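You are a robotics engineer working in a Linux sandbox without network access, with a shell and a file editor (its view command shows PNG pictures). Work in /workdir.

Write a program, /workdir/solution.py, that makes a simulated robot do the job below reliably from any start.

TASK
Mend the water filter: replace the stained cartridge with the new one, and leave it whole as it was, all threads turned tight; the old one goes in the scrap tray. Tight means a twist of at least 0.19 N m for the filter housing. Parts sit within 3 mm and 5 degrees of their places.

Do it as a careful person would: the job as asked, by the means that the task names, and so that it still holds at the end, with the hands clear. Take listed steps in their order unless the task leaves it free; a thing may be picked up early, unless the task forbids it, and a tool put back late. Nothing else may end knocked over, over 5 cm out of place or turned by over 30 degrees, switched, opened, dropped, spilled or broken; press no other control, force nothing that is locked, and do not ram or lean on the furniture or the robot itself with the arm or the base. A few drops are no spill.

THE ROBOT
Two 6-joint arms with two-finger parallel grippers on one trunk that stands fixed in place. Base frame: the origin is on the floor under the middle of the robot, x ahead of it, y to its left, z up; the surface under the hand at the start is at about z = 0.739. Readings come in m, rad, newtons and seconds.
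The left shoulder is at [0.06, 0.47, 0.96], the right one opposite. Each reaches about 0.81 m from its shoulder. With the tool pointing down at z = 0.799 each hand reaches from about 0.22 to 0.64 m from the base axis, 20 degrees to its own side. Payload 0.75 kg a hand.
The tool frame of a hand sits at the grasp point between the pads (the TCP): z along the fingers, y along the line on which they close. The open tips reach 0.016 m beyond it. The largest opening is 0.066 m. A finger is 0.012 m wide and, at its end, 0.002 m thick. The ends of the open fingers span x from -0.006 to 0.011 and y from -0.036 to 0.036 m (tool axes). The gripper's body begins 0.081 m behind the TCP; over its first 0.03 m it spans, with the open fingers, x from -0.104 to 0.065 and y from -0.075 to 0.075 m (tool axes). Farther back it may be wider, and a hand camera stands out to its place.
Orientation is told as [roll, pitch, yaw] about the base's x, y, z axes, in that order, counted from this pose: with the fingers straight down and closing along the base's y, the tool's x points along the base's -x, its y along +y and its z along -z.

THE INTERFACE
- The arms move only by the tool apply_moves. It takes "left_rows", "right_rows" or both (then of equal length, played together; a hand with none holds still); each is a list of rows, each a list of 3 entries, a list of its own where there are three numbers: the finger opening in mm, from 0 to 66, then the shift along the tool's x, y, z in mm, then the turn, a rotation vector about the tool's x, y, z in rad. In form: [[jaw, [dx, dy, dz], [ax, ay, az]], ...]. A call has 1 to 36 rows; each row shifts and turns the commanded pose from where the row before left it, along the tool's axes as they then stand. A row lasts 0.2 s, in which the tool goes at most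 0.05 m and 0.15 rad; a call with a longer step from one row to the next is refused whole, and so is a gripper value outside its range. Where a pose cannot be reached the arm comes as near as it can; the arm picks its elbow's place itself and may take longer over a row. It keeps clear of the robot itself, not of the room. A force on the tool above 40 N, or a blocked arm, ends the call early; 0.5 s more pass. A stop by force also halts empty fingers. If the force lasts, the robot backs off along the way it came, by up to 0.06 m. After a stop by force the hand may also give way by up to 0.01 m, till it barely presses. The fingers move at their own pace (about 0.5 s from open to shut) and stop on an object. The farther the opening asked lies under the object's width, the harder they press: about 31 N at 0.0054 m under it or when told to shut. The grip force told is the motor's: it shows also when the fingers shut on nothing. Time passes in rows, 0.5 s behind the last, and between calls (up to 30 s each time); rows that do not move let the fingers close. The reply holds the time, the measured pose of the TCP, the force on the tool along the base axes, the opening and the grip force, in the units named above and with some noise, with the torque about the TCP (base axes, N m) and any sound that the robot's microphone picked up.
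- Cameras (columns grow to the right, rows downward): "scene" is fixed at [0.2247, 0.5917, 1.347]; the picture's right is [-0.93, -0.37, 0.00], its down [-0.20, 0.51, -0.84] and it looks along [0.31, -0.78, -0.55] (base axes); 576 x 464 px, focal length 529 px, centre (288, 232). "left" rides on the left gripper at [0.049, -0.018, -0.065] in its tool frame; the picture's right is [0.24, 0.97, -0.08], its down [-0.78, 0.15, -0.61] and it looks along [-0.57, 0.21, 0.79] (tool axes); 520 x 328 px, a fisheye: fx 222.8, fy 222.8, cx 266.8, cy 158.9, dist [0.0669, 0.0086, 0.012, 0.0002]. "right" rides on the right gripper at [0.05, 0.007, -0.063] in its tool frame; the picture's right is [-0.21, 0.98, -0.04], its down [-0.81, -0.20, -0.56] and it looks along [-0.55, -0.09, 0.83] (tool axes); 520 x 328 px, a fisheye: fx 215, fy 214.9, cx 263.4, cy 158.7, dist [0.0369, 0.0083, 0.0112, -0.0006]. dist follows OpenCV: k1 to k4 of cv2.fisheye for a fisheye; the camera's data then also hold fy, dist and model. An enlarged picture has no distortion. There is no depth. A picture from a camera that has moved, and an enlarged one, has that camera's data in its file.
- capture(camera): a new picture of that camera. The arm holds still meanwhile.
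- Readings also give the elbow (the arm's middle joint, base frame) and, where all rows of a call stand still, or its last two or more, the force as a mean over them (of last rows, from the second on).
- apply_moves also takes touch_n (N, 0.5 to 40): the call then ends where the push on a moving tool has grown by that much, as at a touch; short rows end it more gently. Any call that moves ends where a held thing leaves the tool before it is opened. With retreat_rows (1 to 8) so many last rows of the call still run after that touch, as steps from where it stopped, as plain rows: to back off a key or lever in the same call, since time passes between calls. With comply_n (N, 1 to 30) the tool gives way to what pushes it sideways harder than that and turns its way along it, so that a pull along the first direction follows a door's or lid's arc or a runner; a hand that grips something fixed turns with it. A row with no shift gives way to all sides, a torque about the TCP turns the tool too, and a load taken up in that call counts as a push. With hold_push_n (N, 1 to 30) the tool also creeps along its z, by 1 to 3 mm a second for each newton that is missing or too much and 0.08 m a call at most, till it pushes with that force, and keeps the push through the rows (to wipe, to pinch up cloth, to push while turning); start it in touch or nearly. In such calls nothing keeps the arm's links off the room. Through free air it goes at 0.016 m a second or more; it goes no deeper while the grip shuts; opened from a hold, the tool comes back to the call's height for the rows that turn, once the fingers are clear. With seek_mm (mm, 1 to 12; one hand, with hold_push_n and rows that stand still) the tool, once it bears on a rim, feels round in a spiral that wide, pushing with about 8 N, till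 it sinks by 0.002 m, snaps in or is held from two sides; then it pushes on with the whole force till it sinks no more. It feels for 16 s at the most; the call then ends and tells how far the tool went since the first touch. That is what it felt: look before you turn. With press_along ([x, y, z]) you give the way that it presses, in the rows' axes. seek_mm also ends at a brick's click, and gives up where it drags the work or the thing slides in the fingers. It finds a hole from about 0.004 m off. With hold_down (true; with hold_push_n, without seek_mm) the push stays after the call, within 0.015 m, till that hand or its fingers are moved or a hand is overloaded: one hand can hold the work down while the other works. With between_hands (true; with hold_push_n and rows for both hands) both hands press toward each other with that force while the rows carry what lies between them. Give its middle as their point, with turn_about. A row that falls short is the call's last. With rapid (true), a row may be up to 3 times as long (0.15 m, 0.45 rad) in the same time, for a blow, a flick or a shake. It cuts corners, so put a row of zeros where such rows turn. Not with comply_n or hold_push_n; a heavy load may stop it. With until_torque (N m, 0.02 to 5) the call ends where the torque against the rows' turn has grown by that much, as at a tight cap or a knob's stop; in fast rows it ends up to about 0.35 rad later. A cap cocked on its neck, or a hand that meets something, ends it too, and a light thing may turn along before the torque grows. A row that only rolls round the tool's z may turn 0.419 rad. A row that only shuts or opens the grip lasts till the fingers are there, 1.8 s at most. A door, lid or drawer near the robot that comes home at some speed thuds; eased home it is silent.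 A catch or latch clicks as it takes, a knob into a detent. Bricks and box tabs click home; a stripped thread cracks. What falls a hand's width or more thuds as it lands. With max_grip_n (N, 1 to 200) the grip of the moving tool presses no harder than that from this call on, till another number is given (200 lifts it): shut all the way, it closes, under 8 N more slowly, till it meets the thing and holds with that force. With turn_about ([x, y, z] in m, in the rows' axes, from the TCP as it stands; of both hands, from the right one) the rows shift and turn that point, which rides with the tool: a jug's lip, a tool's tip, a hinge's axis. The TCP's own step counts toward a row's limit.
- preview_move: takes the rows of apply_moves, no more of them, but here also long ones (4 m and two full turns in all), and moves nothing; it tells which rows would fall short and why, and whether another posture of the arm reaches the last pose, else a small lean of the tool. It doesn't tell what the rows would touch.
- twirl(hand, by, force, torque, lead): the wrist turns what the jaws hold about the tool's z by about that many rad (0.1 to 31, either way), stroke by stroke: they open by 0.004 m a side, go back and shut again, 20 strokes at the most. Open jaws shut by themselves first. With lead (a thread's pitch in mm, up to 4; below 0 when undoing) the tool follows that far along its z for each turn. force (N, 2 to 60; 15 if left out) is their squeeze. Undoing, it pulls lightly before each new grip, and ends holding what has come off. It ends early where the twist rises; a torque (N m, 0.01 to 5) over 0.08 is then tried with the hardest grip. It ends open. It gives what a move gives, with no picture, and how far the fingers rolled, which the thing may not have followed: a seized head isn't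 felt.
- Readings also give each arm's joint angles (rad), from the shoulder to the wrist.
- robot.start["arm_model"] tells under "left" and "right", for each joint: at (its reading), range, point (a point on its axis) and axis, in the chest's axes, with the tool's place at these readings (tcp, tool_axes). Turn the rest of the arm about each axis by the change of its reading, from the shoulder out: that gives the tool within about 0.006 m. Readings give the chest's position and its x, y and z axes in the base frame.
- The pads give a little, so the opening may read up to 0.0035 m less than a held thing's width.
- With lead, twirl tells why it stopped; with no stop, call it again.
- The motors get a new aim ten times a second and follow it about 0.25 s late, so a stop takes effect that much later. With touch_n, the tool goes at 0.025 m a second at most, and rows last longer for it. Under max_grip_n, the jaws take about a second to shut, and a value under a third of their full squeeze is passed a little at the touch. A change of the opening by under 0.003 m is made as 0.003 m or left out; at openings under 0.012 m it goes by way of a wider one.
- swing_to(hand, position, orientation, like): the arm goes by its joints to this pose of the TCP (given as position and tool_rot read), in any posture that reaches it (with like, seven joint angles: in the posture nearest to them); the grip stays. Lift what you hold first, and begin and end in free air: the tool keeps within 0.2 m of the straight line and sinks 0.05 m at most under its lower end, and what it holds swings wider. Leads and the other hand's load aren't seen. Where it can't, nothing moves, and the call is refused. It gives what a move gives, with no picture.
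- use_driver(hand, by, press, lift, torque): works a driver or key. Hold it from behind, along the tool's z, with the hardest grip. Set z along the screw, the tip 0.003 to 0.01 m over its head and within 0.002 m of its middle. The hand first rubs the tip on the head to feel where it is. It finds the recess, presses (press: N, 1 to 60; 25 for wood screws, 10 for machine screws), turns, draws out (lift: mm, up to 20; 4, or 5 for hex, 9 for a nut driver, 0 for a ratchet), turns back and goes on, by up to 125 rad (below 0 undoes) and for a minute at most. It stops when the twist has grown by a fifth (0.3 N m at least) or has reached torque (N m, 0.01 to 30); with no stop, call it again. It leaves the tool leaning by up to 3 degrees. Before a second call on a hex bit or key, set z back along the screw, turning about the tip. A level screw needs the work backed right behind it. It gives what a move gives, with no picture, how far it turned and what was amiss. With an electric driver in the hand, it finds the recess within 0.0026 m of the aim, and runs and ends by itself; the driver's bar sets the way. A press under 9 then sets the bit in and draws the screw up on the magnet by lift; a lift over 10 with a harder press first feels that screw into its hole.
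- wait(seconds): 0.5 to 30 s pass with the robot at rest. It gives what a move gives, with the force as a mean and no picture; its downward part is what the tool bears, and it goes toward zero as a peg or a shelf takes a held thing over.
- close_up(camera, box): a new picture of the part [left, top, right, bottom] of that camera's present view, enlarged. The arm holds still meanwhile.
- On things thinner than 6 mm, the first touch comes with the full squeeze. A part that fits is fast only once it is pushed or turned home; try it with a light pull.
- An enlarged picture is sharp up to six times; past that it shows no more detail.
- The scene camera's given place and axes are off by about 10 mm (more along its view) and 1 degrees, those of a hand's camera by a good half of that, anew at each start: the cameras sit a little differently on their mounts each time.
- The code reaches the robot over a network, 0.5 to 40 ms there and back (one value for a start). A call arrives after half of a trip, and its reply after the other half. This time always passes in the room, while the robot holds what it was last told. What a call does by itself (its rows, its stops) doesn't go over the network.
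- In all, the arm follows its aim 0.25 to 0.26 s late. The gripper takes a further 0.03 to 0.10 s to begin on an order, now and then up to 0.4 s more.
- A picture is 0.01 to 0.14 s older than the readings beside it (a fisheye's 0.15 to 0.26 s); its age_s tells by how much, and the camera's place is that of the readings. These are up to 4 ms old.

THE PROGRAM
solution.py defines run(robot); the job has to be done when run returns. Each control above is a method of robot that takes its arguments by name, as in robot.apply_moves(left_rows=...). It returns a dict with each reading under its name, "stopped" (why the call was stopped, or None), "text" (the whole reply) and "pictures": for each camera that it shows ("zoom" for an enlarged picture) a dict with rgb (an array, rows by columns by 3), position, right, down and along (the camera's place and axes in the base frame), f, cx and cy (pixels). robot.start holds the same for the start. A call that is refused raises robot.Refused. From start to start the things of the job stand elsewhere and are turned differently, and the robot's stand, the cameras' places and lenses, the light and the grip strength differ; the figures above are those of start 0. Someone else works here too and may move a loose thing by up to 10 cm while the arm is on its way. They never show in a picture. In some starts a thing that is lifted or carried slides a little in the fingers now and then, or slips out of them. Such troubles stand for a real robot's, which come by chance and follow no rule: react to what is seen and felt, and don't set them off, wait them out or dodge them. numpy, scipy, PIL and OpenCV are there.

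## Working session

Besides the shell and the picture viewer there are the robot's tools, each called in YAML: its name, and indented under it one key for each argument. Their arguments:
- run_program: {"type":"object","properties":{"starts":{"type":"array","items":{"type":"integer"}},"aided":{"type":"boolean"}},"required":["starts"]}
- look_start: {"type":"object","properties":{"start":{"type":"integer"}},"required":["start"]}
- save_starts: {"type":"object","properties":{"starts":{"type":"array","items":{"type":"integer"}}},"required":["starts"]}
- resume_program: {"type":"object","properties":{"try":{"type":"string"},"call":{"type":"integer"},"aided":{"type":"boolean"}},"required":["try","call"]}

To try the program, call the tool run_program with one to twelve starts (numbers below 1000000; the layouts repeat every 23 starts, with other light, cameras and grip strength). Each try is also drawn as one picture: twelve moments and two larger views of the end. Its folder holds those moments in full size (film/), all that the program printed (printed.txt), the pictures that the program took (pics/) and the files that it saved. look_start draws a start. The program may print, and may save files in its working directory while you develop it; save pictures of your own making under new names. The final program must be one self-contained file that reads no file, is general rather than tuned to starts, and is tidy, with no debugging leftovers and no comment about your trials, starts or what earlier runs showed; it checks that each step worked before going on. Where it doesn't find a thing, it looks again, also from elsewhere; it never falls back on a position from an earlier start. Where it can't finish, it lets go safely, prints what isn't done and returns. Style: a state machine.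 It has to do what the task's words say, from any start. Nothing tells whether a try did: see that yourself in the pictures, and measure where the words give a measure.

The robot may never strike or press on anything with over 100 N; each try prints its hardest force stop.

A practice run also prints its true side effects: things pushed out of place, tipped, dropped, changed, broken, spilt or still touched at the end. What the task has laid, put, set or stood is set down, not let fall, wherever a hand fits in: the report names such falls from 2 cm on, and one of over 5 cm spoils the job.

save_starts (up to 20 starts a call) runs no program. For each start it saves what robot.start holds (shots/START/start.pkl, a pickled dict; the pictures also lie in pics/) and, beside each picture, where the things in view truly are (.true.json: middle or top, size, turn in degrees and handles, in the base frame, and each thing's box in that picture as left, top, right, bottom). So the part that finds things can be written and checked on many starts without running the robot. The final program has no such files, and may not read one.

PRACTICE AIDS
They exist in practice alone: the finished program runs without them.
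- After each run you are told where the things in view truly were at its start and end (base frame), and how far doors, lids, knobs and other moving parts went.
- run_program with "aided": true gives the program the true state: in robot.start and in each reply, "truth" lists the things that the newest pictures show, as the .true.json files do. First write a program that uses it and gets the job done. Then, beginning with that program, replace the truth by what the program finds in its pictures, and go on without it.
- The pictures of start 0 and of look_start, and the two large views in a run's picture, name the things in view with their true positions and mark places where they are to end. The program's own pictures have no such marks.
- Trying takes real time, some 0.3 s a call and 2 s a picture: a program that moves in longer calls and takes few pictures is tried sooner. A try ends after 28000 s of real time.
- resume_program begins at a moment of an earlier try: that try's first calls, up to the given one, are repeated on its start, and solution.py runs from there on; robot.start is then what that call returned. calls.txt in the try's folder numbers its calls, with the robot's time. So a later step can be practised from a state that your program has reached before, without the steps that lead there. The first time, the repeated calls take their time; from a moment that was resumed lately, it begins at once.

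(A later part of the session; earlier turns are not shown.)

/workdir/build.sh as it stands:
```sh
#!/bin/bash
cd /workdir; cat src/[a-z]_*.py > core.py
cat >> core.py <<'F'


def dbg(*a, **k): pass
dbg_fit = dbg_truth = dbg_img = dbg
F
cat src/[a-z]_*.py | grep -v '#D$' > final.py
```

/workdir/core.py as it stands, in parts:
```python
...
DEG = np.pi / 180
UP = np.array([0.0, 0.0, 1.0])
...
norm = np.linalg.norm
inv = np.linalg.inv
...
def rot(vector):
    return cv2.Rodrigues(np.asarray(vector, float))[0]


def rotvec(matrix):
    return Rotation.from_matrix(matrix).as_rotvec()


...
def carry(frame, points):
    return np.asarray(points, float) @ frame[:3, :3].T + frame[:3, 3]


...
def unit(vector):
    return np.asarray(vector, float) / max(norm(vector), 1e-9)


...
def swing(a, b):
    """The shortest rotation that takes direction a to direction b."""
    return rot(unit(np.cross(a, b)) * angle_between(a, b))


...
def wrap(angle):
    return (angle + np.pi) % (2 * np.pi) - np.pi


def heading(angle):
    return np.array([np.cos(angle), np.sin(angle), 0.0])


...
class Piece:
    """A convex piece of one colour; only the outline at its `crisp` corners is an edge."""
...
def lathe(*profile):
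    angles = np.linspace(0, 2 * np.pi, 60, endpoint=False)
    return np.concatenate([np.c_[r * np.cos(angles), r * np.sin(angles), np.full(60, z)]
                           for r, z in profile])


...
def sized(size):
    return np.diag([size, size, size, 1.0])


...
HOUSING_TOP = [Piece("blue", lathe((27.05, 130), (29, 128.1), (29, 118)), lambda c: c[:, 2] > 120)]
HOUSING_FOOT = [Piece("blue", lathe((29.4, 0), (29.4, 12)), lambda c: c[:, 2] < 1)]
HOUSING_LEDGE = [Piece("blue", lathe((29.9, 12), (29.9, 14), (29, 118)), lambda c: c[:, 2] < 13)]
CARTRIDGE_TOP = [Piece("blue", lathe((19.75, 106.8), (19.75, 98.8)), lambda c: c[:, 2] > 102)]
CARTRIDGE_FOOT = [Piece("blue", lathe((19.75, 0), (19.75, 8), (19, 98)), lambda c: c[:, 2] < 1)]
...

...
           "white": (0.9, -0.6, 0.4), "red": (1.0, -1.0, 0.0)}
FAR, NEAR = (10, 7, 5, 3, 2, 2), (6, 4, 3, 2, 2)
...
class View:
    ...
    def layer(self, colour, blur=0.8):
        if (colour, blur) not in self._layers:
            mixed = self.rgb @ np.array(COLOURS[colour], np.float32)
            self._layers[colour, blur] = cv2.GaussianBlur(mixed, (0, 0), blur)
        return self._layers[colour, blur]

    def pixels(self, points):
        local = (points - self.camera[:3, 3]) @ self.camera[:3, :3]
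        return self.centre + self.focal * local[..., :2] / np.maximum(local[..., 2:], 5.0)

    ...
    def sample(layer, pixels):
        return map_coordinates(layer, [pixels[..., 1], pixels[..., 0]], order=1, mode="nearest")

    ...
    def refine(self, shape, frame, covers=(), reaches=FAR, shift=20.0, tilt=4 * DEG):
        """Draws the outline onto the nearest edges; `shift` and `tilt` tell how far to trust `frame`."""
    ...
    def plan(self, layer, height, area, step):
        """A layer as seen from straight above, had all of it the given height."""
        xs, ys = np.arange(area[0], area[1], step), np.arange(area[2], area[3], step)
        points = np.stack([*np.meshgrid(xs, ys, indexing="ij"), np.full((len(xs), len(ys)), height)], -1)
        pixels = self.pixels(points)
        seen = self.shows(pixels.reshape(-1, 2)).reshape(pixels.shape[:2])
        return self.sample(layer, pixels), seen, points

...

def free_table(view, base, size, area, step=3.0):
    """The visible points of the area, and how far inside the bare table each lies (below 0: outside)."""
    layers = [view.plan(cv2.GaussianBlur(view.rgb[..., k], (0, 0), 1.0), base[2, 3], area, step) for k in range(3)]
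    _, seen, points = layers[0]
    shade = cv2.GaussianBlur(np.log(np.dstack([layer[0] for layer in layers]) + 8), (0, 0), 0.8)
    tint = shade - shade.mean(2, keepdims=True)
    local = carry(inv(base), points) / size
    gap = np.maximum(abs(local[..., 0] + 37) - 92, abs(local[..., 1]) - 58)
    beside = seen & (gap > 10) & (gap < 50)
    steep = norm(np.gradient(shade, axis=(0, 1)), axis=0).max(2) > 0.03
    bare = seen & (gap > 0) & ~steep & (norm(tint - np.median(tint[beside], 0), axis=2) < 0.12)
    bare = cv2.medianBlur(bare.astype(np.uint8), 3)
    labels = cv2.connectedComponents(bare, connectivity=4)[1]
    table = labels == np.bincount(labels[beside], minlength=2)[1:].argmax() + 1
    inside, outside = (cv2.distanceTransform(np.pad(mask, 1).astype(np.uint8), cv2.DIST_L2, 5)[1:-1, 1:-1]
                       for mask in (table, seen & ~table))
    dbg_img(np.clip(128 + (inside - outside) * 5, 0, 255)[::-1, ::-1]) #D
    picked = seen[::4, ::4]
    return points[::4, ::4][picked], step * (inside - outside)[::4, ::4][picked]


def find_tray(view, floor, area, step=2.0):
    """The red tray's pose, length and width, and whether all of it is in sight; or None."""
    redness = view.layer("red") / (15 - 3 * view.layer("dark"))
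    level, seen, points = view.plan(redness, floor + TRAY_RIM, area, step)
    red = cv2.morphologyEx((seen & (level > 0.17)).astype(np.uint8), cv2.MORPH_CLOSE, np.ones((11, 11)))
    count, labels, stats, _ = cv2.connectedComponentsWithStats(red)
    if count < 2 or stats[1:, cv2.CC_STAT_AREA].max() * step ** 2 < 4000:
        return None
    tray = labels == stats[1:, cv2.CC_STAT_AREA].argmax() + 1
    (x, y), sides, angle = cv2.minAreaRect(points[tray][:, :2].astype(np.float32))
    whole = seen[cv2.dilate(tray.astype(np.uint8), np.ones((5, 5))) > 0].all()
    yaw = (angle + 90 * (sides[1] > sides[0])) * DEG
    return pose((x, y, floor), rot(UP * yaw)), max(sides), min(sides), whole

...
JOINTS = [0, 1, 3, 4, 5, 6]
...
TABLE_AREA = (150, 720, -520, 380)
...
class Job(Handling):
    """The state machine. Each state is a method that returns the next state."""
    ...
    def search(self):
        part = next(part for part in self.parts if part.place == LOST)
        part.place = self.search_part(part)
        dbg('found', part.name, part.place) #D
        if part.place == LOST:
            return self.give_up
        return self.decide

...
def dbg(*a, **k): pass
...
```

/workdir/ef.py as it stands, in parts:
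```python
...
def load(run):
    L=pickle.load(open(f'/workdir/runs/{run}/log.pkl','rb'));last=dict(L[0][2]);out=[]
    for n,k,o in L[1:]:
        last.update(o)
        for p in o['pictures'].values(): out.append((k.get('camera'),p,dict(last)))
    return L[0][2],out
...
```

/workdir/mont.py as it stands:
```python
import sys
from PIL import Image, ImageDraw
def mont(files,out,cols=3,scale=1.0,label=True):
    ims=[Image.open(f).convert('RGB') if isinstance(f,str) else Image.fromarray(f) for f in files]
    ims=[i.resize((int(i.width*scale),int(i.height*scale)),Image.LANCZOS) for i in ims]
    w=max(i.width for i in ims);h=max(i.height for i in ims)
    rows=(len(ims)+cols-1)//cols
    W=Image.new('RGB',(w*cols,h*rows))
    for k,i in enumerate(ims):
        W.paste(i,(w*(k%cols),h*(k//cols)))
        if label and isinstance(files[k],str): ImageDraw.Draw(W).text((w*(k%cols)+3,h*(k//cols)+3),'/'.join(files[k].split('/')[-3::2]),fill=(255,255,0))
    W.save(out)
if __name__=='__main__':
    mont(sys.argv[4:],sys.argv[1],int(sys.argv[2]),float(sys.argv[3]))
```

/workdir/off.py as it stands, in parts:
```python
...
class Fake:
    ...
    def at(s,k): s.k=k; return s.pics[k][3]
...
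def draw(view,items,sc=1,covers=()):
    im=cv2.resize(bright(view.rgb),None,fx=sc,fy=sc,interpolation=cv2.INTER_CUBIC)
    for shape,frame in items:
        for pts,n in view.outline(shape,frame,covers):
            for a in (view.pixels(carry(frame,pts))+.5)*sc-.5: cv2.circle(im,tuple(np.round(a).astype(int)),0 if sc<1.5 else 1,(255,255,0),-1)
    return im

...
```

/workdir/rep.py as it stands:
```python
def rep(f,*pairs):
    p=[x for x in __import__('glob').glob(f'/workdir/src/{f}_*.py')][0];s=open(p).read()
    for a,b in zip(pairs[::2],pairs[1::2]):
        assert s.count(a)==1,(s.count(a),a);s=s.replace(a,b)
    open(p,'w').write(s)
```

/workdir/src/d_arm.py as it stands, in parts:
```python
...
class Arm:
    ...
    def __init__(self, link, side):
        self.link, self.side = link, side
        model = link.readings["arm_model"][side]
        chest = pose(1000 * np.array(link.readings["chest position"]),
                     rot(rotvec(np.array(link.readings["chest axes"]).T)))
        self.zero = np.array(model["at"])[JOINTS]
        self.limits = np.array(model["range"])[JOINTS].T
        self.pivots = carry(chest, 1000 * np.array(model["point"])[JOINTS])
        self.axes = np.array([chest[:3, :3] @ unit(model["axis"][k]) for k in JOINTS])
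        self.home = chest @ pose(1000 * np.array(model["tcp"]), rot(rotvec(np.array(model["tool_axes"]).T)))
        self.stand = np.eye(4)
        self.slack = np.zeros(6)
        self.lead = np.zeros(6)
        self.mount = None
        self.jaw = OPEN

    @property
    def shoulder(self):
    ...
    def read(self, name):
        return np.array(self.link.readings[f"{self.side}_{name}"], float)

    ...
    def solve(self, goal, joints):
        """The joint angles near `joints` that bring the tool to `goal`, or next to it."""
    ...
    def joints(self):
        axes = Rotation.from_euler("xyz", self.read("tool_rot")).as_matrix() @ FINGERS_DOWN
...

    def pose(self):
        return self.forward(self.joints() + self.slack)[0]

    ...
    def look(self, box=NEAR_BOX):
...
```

```bash
cd /workdir && cat > t2.py <<'E'
from rep import rep
rep('c','''COLOURS = {"blue": (-0.7, -0.47, 1.0), "dark": (-0.3, -0.4, -0.3), "grey": (0.1, -1.2, 0.7),
           "white"''','''COLOURS = {"blue": (-0.6, -0.4, 1.0), "navy": (-0.7, -0.47, 1.0), "dark": (-0.3, -0.4, -0.3),
           "grey": (0.1, -1.2, 0.7), "white"''','''def free_table(''','''def lying_guesses(view, radius, length, bands, height, area, step=3.0, most=8):
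    """The likeliest poses, about its middle, of a lying round part with blue bands (from, to) along it."""
    level, seen, points = view.plan(view.tint("blue"), height, area, step)
    blue = np.clip(level / 0.12, 0, 1) * seen
    offsets = step * np.mgrid[-32:33, -32:33]
    yaws, scores = np.arange(0, 360, 6) * DEG, []
    for yaw in yaws:
        along, across = np.tensordot(rot(-UP * yaw)[:2, :2], offsets, 1)
        near = (abs(along) < length / 2 + 20) & (abs(across) < radius + 12)
        masks = [(along > start - length / 2 - 2) & (along < end - length / 2 + 2) & (abs(across) < radius)
                 for start, end in bands]
        *inside, outside = (cv2.filter2D(blue, -1, mask / mask.sum(), borderType=cv2.BORDER_CONSTANT)
                            for mask in masks + [near & ~np.any(masks, 0)])
        scores.append(np.min(inside, 0) - outside)
    scores, found = np.array(scores), []
    while len(found) < most and scores.max() > 0.1:
        k, *at = np.unravel_index(scores.argmax(), scores.shape)
        found.append(pose(points[tuple(at)], swing(UP, heading(yaws[k]))))
        alike = abs(wrap(yaws - yaws[k])) < 30 * DEG
        scores[alike[:, None, None] & (norm(points - points[tuple(at)], axis=2) < 25)] = 0
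    return found


def free_table(''','''    def pixels(self, points):''','''    def tint(self, colour):
        """A colour's layer, whatever the brightness."""
        return self.layer(colour) / (15 - 3 * self.layer("dark"))

    def pixels(self, points):''','''    redness = view.layer("red") / (15 - 3 * view.layer("dark"))
    level, seen, points = view.plan(redness,''','''    level, seen, points = view.plan(view.tint("red"),''')
rep('b','''HOUSING_FOOT = [Piece("blue", lathe((29.4, 0), (29.4, 12)), lambda c: c[:, 2] < 1)]
HOUSING_LEDGE = [Piece("blue", lathe((29.9, 12),''','''HOUSING_FOOT = [Piece("blue", lathe((29.4, 0), (29.9, 12),''','CARTRIDGE_TOP = [Piece("blue"','CARTRIDGE_TOP = [Piece("navy"')
rep('f','HOUSING_LEDGE','HOUSING_FOOT')
rep('d','''        self.zero = np.array(model["at"])[JOINTS]
        self.limits = np.array(model["range"])[JOINTS].T
        self.pivots = carry(chest, 1000 * np.array(model["point"])[JOINTS])
        self.axes = np.array([chest[:3, :3] @ unit(model["axis"][k]) for k in JOINTS])
        self.home = chest @ pose(1000 * np.array(model["tcp"]), rot(rotvec(np.array(model["tool_axes"]).T)))
''','''        self.home = chest @ pose(1000 * np.array(model["tcp"]), rot(rotvec(np.array(model["tool_axes"]).T)))
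        axes = np.array([chest[:3, :3] @ unit(model["axis"][k]) for k in JOINTS])
        self.senses = np.r_[np.ones(5), np.sign(axes[5] @ self.home[:3, 2])]  # the roll counts about the tool's z
        self.axes = self.senses[:, None] * axes
        self.pivots = carry(chest, 1000 * np.array(model["point"])[JOINTS])
        self.zero = self.senses * np.array(model["at"])[JOINTS]
        self.limits = np.sort(self.senses * np.array(model["range"])[JOINTS].T, 0)
''','''        return self.solve(self.stand @ pose(1000 * self.read("position"), axes), self.read("joint angles")[JOINTS])''','''        return self.solve(self.stand @ pose(1000 * self.read("position"), axes),
                          self.senses * self.read("joint angles")[JOINTS])''')
E
python t2.py && ./build.sh && cat > t1.py <<'E'
from off import *
import time
ims=[]
for run,ks in (('021_start96',(49,50,52)),('021_start97',(55,56)),('021_start98',(49,50,51)),('021_start94',(46,47,48))):
    F=Fake(run); fits=pickle.load(open(f'runs/{run}/fits.pkl','rb')); L=open(f'runs/{run}/dbg.txt').read()
    b=re.search(r'^base \[(.*?)\] (\S+) \[(.*)\]',L,re.M); floor=float(b[1].split()[2]); size=float(b[2])
    J=Job(F); J.right.slack=np.array(b[3].split(),float)*DEG
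    f0=[f for f in fits if 'held' in f[1]][0]; F.at(f0[0]); J.link.readings.update(F.wait()); J.right.mount=inv(J.right.pose())@f0[4]
    for k in ks:
        T=F.at(k); v=J.right.look(); sh=CARTRIDGE_TOP+CARTRIDGE_FOOT; t=time.time()
        G=lying_guesses(v,19.75*size,106.8*size,np.array([(0,8),(98.8,106.8)])*size,floor+19.75*size,TABLE_AREA)
        fs=[v.refine(sh,g@sized(size)@pose(-UP*53.4),tilt=10*DEG) for g in G]
        print(run,k,round(time.time()-t,1),[f.shares.round(2).tolist() for f in fs])
        good=[f for f in fs if f.good(.6)]
        for f in good: print('    ',carry(f.pose,UP*53.4)-UP*floor,f.pose[:3,2]/size,f.shares,f.counts,np.median(v.sample(v.tint('red'),v.pixels(carry(f.pose,np.outer(np.linspace(30,80,20),UP))))).round(3))
        ims.append(draw(v,[(sh,f.pose) for f in good]))
mont(ims,'/tmp/a.png',4,.75,False)
E
python t1.py
```

```text
021_start96 49 0.8 [[0.3, 0.0], [0.11, 0.23], [0.36, 0.19], [0.24, 0.17], [0.85, 0.75], [0.89, 0.8], [0.11, 0.25], [0.19, 0.07]]
     [ 575.76 -266.8    19.93] [0.98 0.2  0.01] [0.85 0.75] [27 12] 0.123
     [ 575.35 -266.71   20.43] [-0.98 -0.21 -0.02] [0.89 0.8 ] [27 10] 0.122
021_start96 50 0.8 [[0.59, 0.14], [0.18, 0.42], [0.11, 0.38], [0.36, 0.4], [0.25, 0.2], [0.7, 0.18], [0.56, 0.15], [0.0, 0.18]]
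021_start96 52 0.7 [[0.15, 0.0], [0.05, 0.0], [0.28, 0.0], [0.0, 0.25]]
021_start97 55 0.8 [[1.0, 1.0], [0.97, 1.0], [0.0, 0.0], [0.0, 0.0], [0.18, 0.0], [0.0, 0.18], [0.0, 0.0], [0.0, 0.0]]
     [ 387.94 -258.4    24.44] [ 0.85  0.53 -0.01] [1. 1.] [29 15] 0.001
     [ 388.14 -258.25   25.16] [-0.85 -0.53 -0.02] [0.97 1.  ] [29 10] 0.002
021_start97 56 0.8 [[0.96, 1.0], [1.0, 1.0], [0.17, 0.08], [0.0, 0.0], [0.0, 0.0], [0.0, 0.0], [0.29, 0.2], [0.21, 0.0]]
     [ 386.57 -258.52   24.51] [ 0.85  0.52 -0.  ] [0.96 1.  ] [28 11] 0.001
     [ 386.9  -258.47   23.63] [-0.85 -0.53 -0.02] [1. 1.] [29  8] 0.001
021_start98 49 0.8 [[0.89, 0.92], [0.96, 0.83], [0.27, 0.14], [0.07, 0.27], [0.11, 0.3], [0.26, 0.08], [0.26, 0.17], [0.5, 0.0]]
     [576.01 -39.27  15.73] [-0.02  1.    0.01] [0.89 0.92] [28 12] 0.159
     [575.91 -39.69  16.16] [ 0.04 -1.   -0.05] [0.96 0.83] [28 12] 0.161
021_start98 50 0.8 [[0.62, 0.0], [0.0, 0.5], [0.96, 0.8], [0.96, 1.0], [0.81, 0.23], [0.15, 0.85], [0.77, 0.0], [0.41, 0.0]]
     [572.77 -39.86  19.93] [ 0.02  1.   -0.02] [0.96 0.8 ] [27 10] 0.143
     [573.17 -40.29  21.37] [ 0.02 -1.    0.01] [0.96 1.  ] [28  9] 0.135
     [ 546.78 -275.21   24.9 ] [-0.57  0.82  0.08] [0.77 0.  ] [26  6] -0.1
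021_start98 51 0.8 [[0.93, 0.9], [0.93, 0.7], [0.78, 0.0], [0.0, 0.69], [0.17, 0.17], [0.14, 0.2], [0.37, 0.0], [0.33, 0.3]]
     [572.19 -40.09  23.41] [ 0.02  1.   -0.07] [0.93 0.9 ] [28 10] 0.136
     [571.8  -40.01  24.79] [ 0.01 -1.   -0.05] [0.93 0.7 ] [28 10] 0.138
021_start94 46 0.7 [[0.85, 1.0], [1.0, 0.86], [0.46, 0.0]]
     [ 585.83 -280.22   27.1 ] [-0.79  0.61 -0.03] [0.85 1.  ] [26  4] -0.011
021_start94 47 0.7 [[0.7, 0.0], [0.0, 0.72], [0.27, 0.8], [0.78, 0.05]]
021_start94 48 0.8 [[0.52, 0.0], [0.04, 0.56], [0.54, 0.0], [0.04, 0.62], [0.23, 0.46], [0.6, 0.29], [0.67, 0.0], [0.07, 0.62]]
```

View /tmp/a.png

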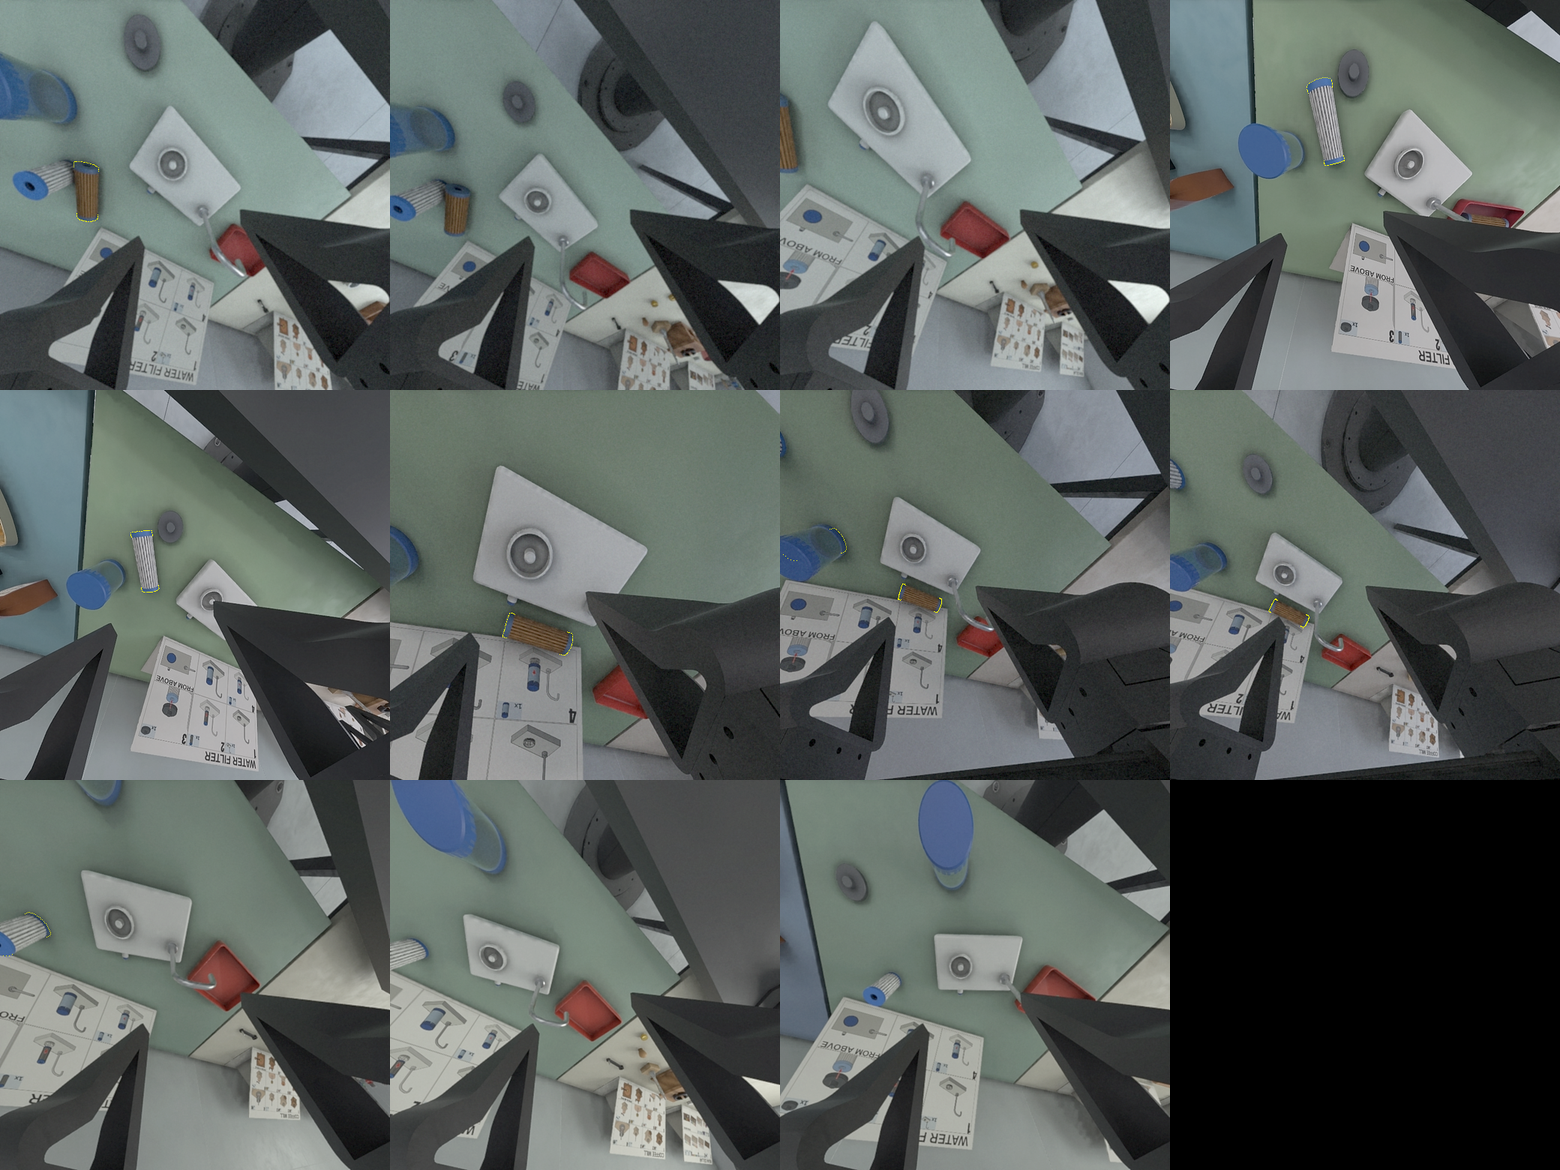

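```bash
cd /workdir && ls && wc -l src/*.py && cat build.sh && cat src/a_geom.py src/b_shapes.py
```

```text
__pycache__
build.sh
calls.py
core.py
core_old.py
dev.py
devrun.py
devsol.py
ef.py
exp.py
final.py
fitbase.py
fitfinger.py
geo.py
inject.py
injsol.py
kin.py
kin2.py
mont.py
off.py
ov.py
pics
rep.py
runs
sfm.py
shots
solution.py
src
src_old
st_10.pkl
start0
summ.py
t1.py
t2.py
t3.py
tab.py
   84 src/a_geom.py
   74 src/b_shapes.py
  286 src/c_vision.py
  237 src/d_arm.py
   36 src/e_calib.py
  260 src/f_cell.py
  164 src/g_hands.py
  338 src/h_job.py
 1479 total
#!/bin/bash
cd /workdir; cat src/[a-z]_*.py > core.py
cat >> core.py <<'F'


def dbg(*a, **k): pass
dbg_fit = dbg_truth = dbg_img = dbg
F
cat src/[a-z]_*.py | grep -v '#D$' > final.py
import itertools
import operator

import cv2
import numpy as np
from scipy.ndimage import map_coordinates
from scipy.optimize import least_squares
from scipy.spatial.transform import Rotation

# ---------------------------------------------------------------- geometry
# Lengths are in mm and angles in rad. A pose is a 4 x 4 matrix.

DEG = np.pi / 180
UP = np.array([0.0, 0.0, 1.0])
FINGERS_DOWN = np.diag([-1.0, 1.0, -1.0])
norm = np.linalg.norm
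inv = np.linalg.inv
first = operator.itemgetter(0)


def rot(vector):
    return cv2.Rodrigues(np.asarray(vector, float))[0]


def rotvec(matrix):
    return Rotation.from_matrix(matrix).as_rotvec()


def pose(place=(0, 0, 0), axes=None):
    result = np.eye(4)
    result[:3, 3] = place
    if axes is not None:
        result[:3, :3] = axes
    return result


def carry(frame, points):
    return np.asarray(points, float) @ frame[:3, :3].T + frame[:3, 3]


def raised(frame, height):
    return pose(UP * height) @ frame


def unit(vector):
    return np.asarray(vector, float) / max(norm(vector), 1e-9)


def angle_between(a, b):
    return np.arctan2(norm(np.cross(a, b)), np.dot(a, b))


def swing(a, b):
    """The shortest rotation that takes direction a to direction b."""
    return rot(unit(np.cross(a, b)) * angle_between(a, b))


def about(point, axes):
    """The rotation `axes` about `point`, as a pose."""
    return pose(point - axes @ point, axes)


def wrap(angle):
    return (angle + np.pi) % (2 * np.pi) - np.pi


def heading(angle):
    return np.array([np.cos(angle), np.sin(angle), 0.0])


def bearing(vector):
    return np.arctan2(vector[1], vector[0])


def pointing(yaw=0.0, lean=0.0):
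    """Tool axes with the fingers down, then leaning out by `lean` towards `yaw`."""
    return rot(UP * yaw) @ rot([0, -lean, 0]) @ FINGERS_DOWN


def between(a, b, part):
    turn = rotvec(b[:3, :3] @ a[:3, :3].T)
    return pose(a[:3, 3] + part * (b[:3, 3] - a[:3, 3]), rot(part * turn) @ a[:3, :3])


# ------------------------------------------------------------------ shapes
# A shape is a list of convex pieces, front to back. The filter's parts share one
# size factor, which is measured. Round parts have their origin in the middle of their foot.


class Piece:
    """A convex piece of one colour; only the outline at its `crisp` corners is an edge."""

    def __init__(self, colour, corners, crisp=None):
        self.colour = colour
        self.corners = np.asarray(corners, float)
        self.crisp = np.ones(len(corners), bool) if crisp is None else crisp(self.corners)


def lathe(*profile):
    angles = np.linspace(0, 2 * np.pi, 60, endpoint=False)
    return np.concatenate([np.c_[r * np.cos(angles), r * np.sin(angles), np.full(60, z)]
                           for r, z in profile])


def rounded_block(back, front, side, radius, *profile):
    centres = [(front - radius, side - radius), (back + radius, side - radius),
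               (back + radius, radius - side), (front - radius, radius - side)]
    return np.array([(x, y, z) + (radius - inset) * heading((k + part) * np.pi / 2)
                     for inset, z in profile for k, (x, y) in enumerate(centres)
                     for part in np.linspace(0, 1, 6)])


def finger(opening, side, length=1.0):
    tip = np.array([[-2, 0, 16], [8, 0, 16], [8, 1.72, 16], [-2, 1.72, 16]])
    root = np.array([[-13.1, 3, -15], [14, 3, -15], [14, 15.55, -15], [-13.1, 15.55, -15]])
    return (np.r_[tip, tip + length * (root - tip)] + (0, opening / 2, 0)) * (1, side, 1)


def screen(*profile):
    """A piece that only hides what lies behind it."""
    return Piece("dark", lathe(*profile), lambda c: np.zeros(len(c), bool))


def lifted(shape, height):
    return [Piece(piece.colour, piece.corners + UP * height, lambda _: piece.crisp) for piece in shape]


def corners_of(shape):
    return np.concatenate([piece.corners for piece in shape])


def sized(size):
    return np.diag([size, size, size, 1.0])


def rigid(frame):
    """A shape's pose without its size factor."""
    return pose(frame[:3, 3], frame[:3, :3] / norm(frame[:3, 0]))


def tray_shape(length, width):
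    return [Piece("red", rounded_block(-length / 2, length / 2, width / 2, 9.0, (8, 0), (0, TRAY_RIM)))]


DECK, NECK_TOP, SPIGOT_TOP, TAP_TOP = 33.0, 46.0, 50.0, 191.0
TRAY_FLOOR, TRAY_RIM = 4.0, 35.0
TAP_LINE = ([(-100, 23, z) for z in range(40, 155, 12)]
            + [(-137 + 37 * np.cos(a), 23, 150 + 37 * np.sin(a)) for a in np.linspace(0, 4.0, 13)])

BLOCK = [Piece("white", rounded_block(-128.8, 55.4, 58.0, 6.0,
                                      (3.7, 0), (0, 3.7), (0, DECK - 3.6), (3.6, DECK)))]
HOUSING_TOP = [Piece("blue", lathe((27.05, 130), (29, 128.1), (29, 118)), lambda c: c[:, 2] > 120)]
HOUSING_FOOT = [Piece("blue", lathe((29.4, 0), (29.9, 12), (29.9, 14), (29, 118)), lambda c: c[:, 2] < 13)]
CARTRIDGE_TOP = [Piece("navy", lathe((19.75, 106.8), (19.75, 98.8)), lambda c: c[:, 2] > 102)]
CARTRIDGE_FOOT = [Piece("blue", lathe((19.75, 0), (19.75, 8), (19, 98)), lambda c: c[:, 2] < 1)]
STAINED_PLEATS = [Piece("red", lathe((19, 8), (19, 98.8)))]
CAP_TOP = [screen((7.5, 11.4), (7.5, 22.5)), Piece("grey", lathe((23.2, 11.4), (23.8, 10.8), (23.8, 0)))]
```

```bash
cd /workdir && cat src/c_vision.py
```

```text
# ------------------------------------------------------------------ vision

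COLOURS = {"blue": (-0.6, -0.4, 1.0), "navy": (-0.7, -0.47, 1.0), "dark": (-0.3, -0.4, -0.3),
           "grey": (0.1, -1.2, 0.7), "white": (0.9, -0.6, 0.4), "red": (1.0, -1.0, 0.0)}
FAR, NEAR = (10, 7, 5, 3, 2, 2), (6, 4, 3, 2, 2)


def within(polygon, pixels, margin):
    """Which pixels lie in the convex hull of `polygon`, widened by `margin`."""
    hull = cv2.convexHull(polygon.astype(np.float32))[:, 0].astype(float)
    sides = np.roll(hull, -1, 0) - hull
    normals = sides[:, ::-1] * (1, -1) / (norm(sides, axis=1)[:, None] + 1e-9)
    return (pixels @ normals.T - (hull * normals).sum(1) < margin).all(1)


class Fit:
    """A fitted pose; for each piece, its visible outline points and the share of them on an edge."""

    def __init__(self, frame, shares, counts):
        self.pose, self.shares, self.counts = frame, np.array(shares), np.array(counts)

    def good(self, share=0.6, count=8):
        """Whether enough is in sight, and each piece that is in plain sight fits."""
        judged = self.counts >= count
        return bool(self.counts[judged].sum() >= 2 * count and self.shares[judged].min() >= share)

    def support(self):
        return self.shares @ self.counts


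class View:
    """An undistorted picture, its camera's pose, and the things that hide parts of it."""

    def __init__(self, picture, camera=None):
        self.rgb = np.asarray(picture["rgb"], np.float32)
        self.focal = picture["f"]
        self.centre = np.array([picture["cx"], picture["cy"]]) - 0.5
        if camera is None:
            axes = np.array([picture["right"], picture["down"], picture["along"]]).T
            camera = pose(1000 * np.array(picture["position"]), rot(rotvec(axes)))
        self.camera = camera
        self.covers = []
        self._layers = {}

    def layer(self, colour, blur=0.8):
        if (colour, blur) not in self._layers:
            mixed = self.rgb @ np.array(COLOURS[colour], np.float32)
            self._layers[colour, blur] = cv2.GaussianBlur(mixed, (0, 0), blur)
        return self._layers[colour, blur]

    def tint(self, colour):
        """A colour's layer, whatever the brightness."""
        return self.layer(colour) / (15 - 3 * self.layer("dark"))

    def pixels(self, points):
        local = (points - self.camera[:3, 3]) @ self.camera[:3, :3]
        return self.centre + self.focal * local[..., :2] / np.maximum(local[..., 2:], 5.0)

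    def shows(self, pixels, covers=()):
        seen = ((pixels > 4) & (pixels < np.array(self.rgb.shape[1::-1]) - 5)).all(1)
        for polygon in itertools.chain(self.covers, covers):
            seen &= ~within(polygon, pixels, 4)
        return seen

    @staticmethod
    def sample(layer, pixels):
        return map_coordinates(layer, [pixels[..., 1], pixels[..., 0]], order=1, mode="nearest")

    def outline(self, shape, frame, covers=(), gap=4.0):
        """For each piece, the visible points of its outline and their outward normals."""
        drawn = [self.pixels(carry(frame, piece.corners)) for piece in shape]
        result = []
        for rank, (piece, corners) in enumerate(zip(shape, drawn)):
            starts = cv2.convexHull(corners.astype(np.float32), returnPoints=False).ravel()
            ends = np.roll(starts, -1)
            sides = corners[ends] - corners[starts]
            lengths = norm(sides, axis=1) + 1e-9
            run = np.r_[0, np.cumsum(lengths)]
            step = np.clip(gap, run[-1] / 600, run[-1] / 48)
            along = np.arange(step / 2, run[-1], step)
            k = np.searchsorted(run, along) - 1
            part = ((along - run[k]) / lengths[k])[:, None]
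            points = piece.corners[starts[k]] * (1 - part) + piece.corners[ends[k]] * part
            normals = sides[k, ::-1] * (1, -1) / lengths[k, None]
            in_front = [np.concatenate(drawn[:rank])] if rank else []
            keep = self.shows(self.pixels(carry(frame, points)), [*covers, *in_front])
            keep &= piece.crisp[starts[k]] | piece.crisp[ends[k]]
            result.append((points[keep], normals[keep]))
        return result

    def edges(self, colour, pixels, normals, reach):
        """How far along each normal the colour ends, and whether it clearly does."""
        steps = np.arange(-reach - 2, reach + 2.01, 0.5)
        across = np.array([-1.5, 0, 1.5])[:, None] * (normals[:, ::-1] * (-1, 1))[:, None, None]
        probes = pixels[:, None, None] + steps[:, None, None] * normals[:, None, None] + across
        profile = self.sample(self.layer(colour), probes).mean(2)
        drop = profile[:, :-6] - profile[:, 6:]
        rows = np.arange(len(pixels))
        k = np.clip(drop.argmax(1), 1, drop.shape[1] - 2)
        before, peak, after = drop[rows, k - 1], drop[rows, k], drop[rows, k + 1]
        clear = (peak > 4) & (peak >= before) & (peak >= after)
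        shift = 0.25 * (before - after) / np.minimum(before - 2 * peak + after, -1e-6)
        return np.where(clear, steps[k + 3] + shift, 0.0), clear

    def contrast(self, shape, frames, covers=()):
        """How well the outline meets edges at each of many poses near the first one."""
        frames = np.asarray(frames)
        total = np.zeros(len(frames))
        for piece, (points, normals) in zip(shape, self.outline(shape, frames[0], covers)):
            moved = points @ frames[:, :3, :3].transpose(0, 2, 1) + frames[:, None, :3, 3]
            pixels, layer = self.pixels(moved), self.layer(piece.colour, 1.5)
            drop = self.sample(layer, pixels - 2.5 * normals) - self.sample(layer, pixels + 2.5 * normals)
            total += np.clip(drop, 0, 12).sum(1) / (len(points) + 8)
        return total

    def slide(self, shape, frame, reach, covers=()):
        """The pose, shifted across the line of sight by up to `reach`, that fits best."""
        sight = carry(frame, corners_of(shape).mean(0)) - self.camera[:3, 3]
        axes = swing(UP, unit(sight) * np.sign(sight[2]))
        count = min(int(reach / (2.5 * norm(sight) / self.focal)) + 1, 25)
        grid = np.linspace(-reach, reach, 2 * count + 1)
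        frames = [frame] + [pose(axes @ (x, y, 0)) @ frame for x in grid for y in grid]
        return frames[self.contrast(shape, frames, covers).argmax()]

    def refine(self, shape, frame, covers=(), reaches=FAR, shift=20.0, tilt=4 * DEG):
        """Draws the outline onto the nearest edges; `shift` and `tilt` tell how far to trust `frame`."""
        pivot = carry(frame, corners_of(shape).mean(0))
        spread = np.r_[np.ones(3) * shift, np.ones(3) * tilt]

        def moved(change):
            change = change * spread
            return pose(change[:3]) @ about(pivot, rot(change[3:])) @ frame

        def measure(change, reach):
            found = []
            for piece, (points, normals) in zip(shape, self.outline(shape, moved(change), covers)):
                pixels = self.pixels(carry(moved(change), points))
                found.append((points, normals, pixels, *self.edges(piece.colour, pixels, normals, reach)))
            return found

        change = np.zeros(6)
        for reach in reaches:
            points, normals, pixels, offsets, clear = map(np.concatenate, zip(*measure(change, reach)))
            for _ in range(3):
                misses = np.array([((self.pixels(carry(moved(change + nudge), points)) - pixels) * normals).sum(1)
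                                   - offsets for nudge in np.r_[np.zeros((1, 6)), 1e-4 * np.eye(6)]])
                slopes = (misses[1:] - misses[0]) / 1e-4
                weights = clear / (1 + (5 * misses[0] / reach) ** 2) / (0.4 * reach) ** 2
                change = change - np.linalg.solve((slopes * weights) @ slopes.T + np.eye(6),
                                                  (slopes * weights) @ misses[0] + change)
        hits = [clear & (abs(offsets) < 1.0) for *_, offsets, clear in measure(change, 3)]
        return Fit(moved(change), [hit.sum() / max(len(hit), 1) for hit in hits], [len(hit) for hit in hits])

    def plan(self, layer, height, area, step):
        """A layer as seen from straight above, had all of it the given height."""
        xs, ys = np.arange(area[0], area[1], step), np.arange(area[2], area[3], step)
        points = np.stack([*np.meshgrid(xs, ys, indexing="ij"), np.full((len(xs), len(ys)), height)], -1)
        pixels = self.pixels(points)
        seen = self.shows(pixels.reshape(-1, 2)).reshape(pixels.shape[:2])
        return self.sample(layer, pixels), seen, points

    def discs(self, colour, radius, height, area, most=5):
        """The likeliest middles of level discs of about this radius and height."""
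        step = radius / 12
        level, seen, points = self.plan(self.layer(colour), height, area, step)
        slopes = np.array(np.gradient(cv2.GaussianBlur(level, (0, 0), 0.8)))
        slopes = slopes * seen / (norm(slopes, axis=0) + 3)
        offsets = np.mgrid[-18:19, -18:19]
        distance = norm(offsets, axis=0) + 1e-9
        radii = np.arange(10.0, 15.1, 0.5)
        scores = []
        for r in radii:
            ring = np.exp(-(distance - r) ** 2)
            scores.append(-sum(cv2.filter2D(slope, -1, ring * offset / distance / ring.sum(),
                                            borderType=cv2.BORDER_CONSTANT)
                               for slope, offset in zip(slopes, offsets)))
        best, which = np.max(scores, 0), np.argmax(scores, 0)
        eye, found = self.camera[:3, 3], []
        while len(found) < most and best.max() > 0.2:
            at = np.unravel_index(best.argmax(), best.shape)
            found.append(eye + (points[at] - eye) * 12 / radii[which[at]])
            best[norm(points - points[at], axis=2) < 0.6 * radius] = 0
        return found


def fit_ends(view, top, foot, frame, lean=8 * DEG):
    """Fits both ends of a housing or cartridge whose top lies about as `frame` says."""
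    frame = view.refine(top, frame, reaches=(8, 5, 3, 2), tilt=0.5 * DEG).pose
    middle = carry(frame, corners_of(top).mean(0))
    grid = np.linspace(-lean, lean, 31)
    frames = [frame] + [about(middle, rot(rigid(frame)[:3, :2] @ (x, y))) @ frame for x in grid for y in grid]
    lid = view.pixels(carry(frame, corners_of(top)))
    return view.refine(top + foot, frames[view.contrast(foot, frames, [lid]).argmax()], reaches=NEAR)


def around(frame, reach):
    """The square area around a pose."""
    x, y = frame[:2, 3]
    return x - reach, x + reach, y - reach, y + reach


def best_of(fits, share=0.6, count=8):
    return max((fit for fit in fits if fit.good(share, count)), key=Fit.support, default=None)


def find_filter(view, shape, size, floor, area):
    """The best fit of the closed filter in the area, or None."""
    height = corners_of(HOUSING_TOP)[:, 2].max()
    for top in view.discs("blue", 29 * size, floor + (DECK + height) * size, area):
        housing = fit_ends(view, HOUSING_TOP, HOUSING_FOOT, pose(top - UP * height * size) @ sized(size))
        if housing.shares[0] < 0.6:
            continue
        frames = [housing.pose @ pose(-UP * DECK, rot(UP * yaw)) for yaw in np.arange(0, 360, 3) * DEG]
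        covers = [view.pixels(carry(housing.pose, corners_of(HOUSING_TOP + HOUSING_FOOT)))]
        scores = [view.contrast(BLOCK, [frame], covers)[0] for frame in frames]
        fit = best_of([view.refine(shape, frames[k], reaches=reaches)
                       for k in np.argsort(scores)[-4:] for reaches in (FAR, NEAR)], count=15)
        if fit:
            return fit
    return None


def find_moved(view, shape, frame, covers=()):
    """The best fit of something that was shoved over the table from `frame`, or None."""
    frames = [view.slide(shape, frame @ pose(axes=rot(UP * yaw)), 120.0, covers)
              for yaw in np.arange(-42, 43, 7) * DEG]
    return best_of([view.refine(shape, frame, covers) for frame in frames], count=20)


def lying_guesses(view, radius, length, bands, height, area, step=3.0, most=8):
    """The likeliest poses, about its middle, of a lying round part with blue bands (from, to) along it."""
    level, seen, points = view.plan(view.tint("blue"), height, area, step)
    blue = np.clip(level / 0.12, 0, 1) * seen
    offsets = step * np.mgrid[-32:33, -32:33]
    yaws, scores = np.arange(0, 360, 6) * DEG, []
    for yaw in yaws:
        along, across = np.tensordot(rot(-UP * yaw)[:2, :2], offsets, 1)
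        near = (abs(along) < length / 2 + 20) & (abs(across) < radius + 12)
        masks = [(along > start - length / 2 - 2) & (along < end - length / 2 + 2) & (abs(across) < radius)
                 for start, end in bands]
        *inside, outside = (cv2.filter2D(blue, -1, mask / mask.sum(), borderType=cv2.BORDER_CONSTANT)
                            for mask in masks + [near & ~np.any(masks, 0)])
        scores.append(np.min(inside, 0) - outside)
    scores, found = np.array(scores), []
    while len(found) < most and scores.max() > 0.1:
        k, *at = np.unravel_index(scores.argmax(), scores.shape)
        found.append(pose(points[tuple(at)], swing(UP, heading(yaws[k]))))
        alike = abs(wrap(yaws - yaws[k])) < 30 * DEG
        scores[alike[:, None, None] & (norm(points - points[tuple(at)], axis=2) < 25)] = 0
    return found


def free_table(view, base, size, area, step=3.0):
    """The visible points of the area, and how far inside the bare table each lies (below 0: outside)."""
    layers = [view.plan(cv2.GaussianBlur(view.rgb[..., k], (0, 0), 1.0), base[2, 3], area, step) for k in range(3)]
    _, seen, points = layers[0]
    shade = cv2.GaussianBlur(np.log(np.dstack([layer[0] for layer in layers]) + 8), (0, 0), 0.8)
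    tint = shade - shade.mean(2, keepdims=True)
    local = carry(inv(base), points) / size
    gap = np.maximum(abs(local[..., 0] + 37) - 92, abs(local[..., 1]) - 58)
    beside = seen & (gap > 10) & (gap < 50)
    steep = norm(np.gradient(shade, axis=(0, 1)), axis=0).max(2) > 0.03
    bare = seen & (gap > 0) & ~steep & (norm(tint - np.median(tint[beside], 0), axis=2) < 0.12)
    bare = cv2.medianBlur(bare.astype(np.uint8), 3)
    labels = cv2.connectedComponents(bare, connectivity=4)[1]
    table = labels == np.bincount(labels[beside], minlength=2)[1:].argmax() + 1
    inside, outside = (cv2.distanceTransform(np.pad(mask, 1).astype(np.uint8), cv2.DIST_L2, 5)[1:-1, 1:-1]
                       for mask in (table, seen & ~table))
    dbg_img(np.clip(128 + (inside - outside) * 5, 0, 255)[::-1, ::-1]) #D
    picked = seen[::4, ::4]
    return points[::4, ::4][picked], step * (inside - outside)[::4, ::4][picked]


def find_tray(view, floor, area, step=2.0):
    """The red tray's pose, length and width, and whether all of it is in sight; or None."""
    level, seen, points = view.plan(view.tint("red"), floor + TRAY_RIM, area, step)
    red = cv2.morphologyEx((seen & (level > 0.17)).astype(np.uint8), cv2.MORPH_CLOSE, np.ones((11, 11)))
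    count, labels, stats, _ = cv2.connectedComponentsWithStats(red)
    if count < 2 or stats[1:, cv2.CC_STAT_AREA].max() * step ** 2 < 4000:
        return None
    tray = labels == stats[1:, cv2.CC_STAT_AREA].argmax() + 1
    (x, y), sides, angle = cv2.minAreaRect(points[tray][:, :2].astype(np.float32))
    whole = seen[cv2.dilate(tray.astype(np.uint8), np.ones((5, 5))) > 0].all()
    yaw = (angle + 90 * (sides[1] > sides[0])) * DEG
    return pose((x, y, floor), rot(UP * yaw)), max(sides), min(sides), whole
```

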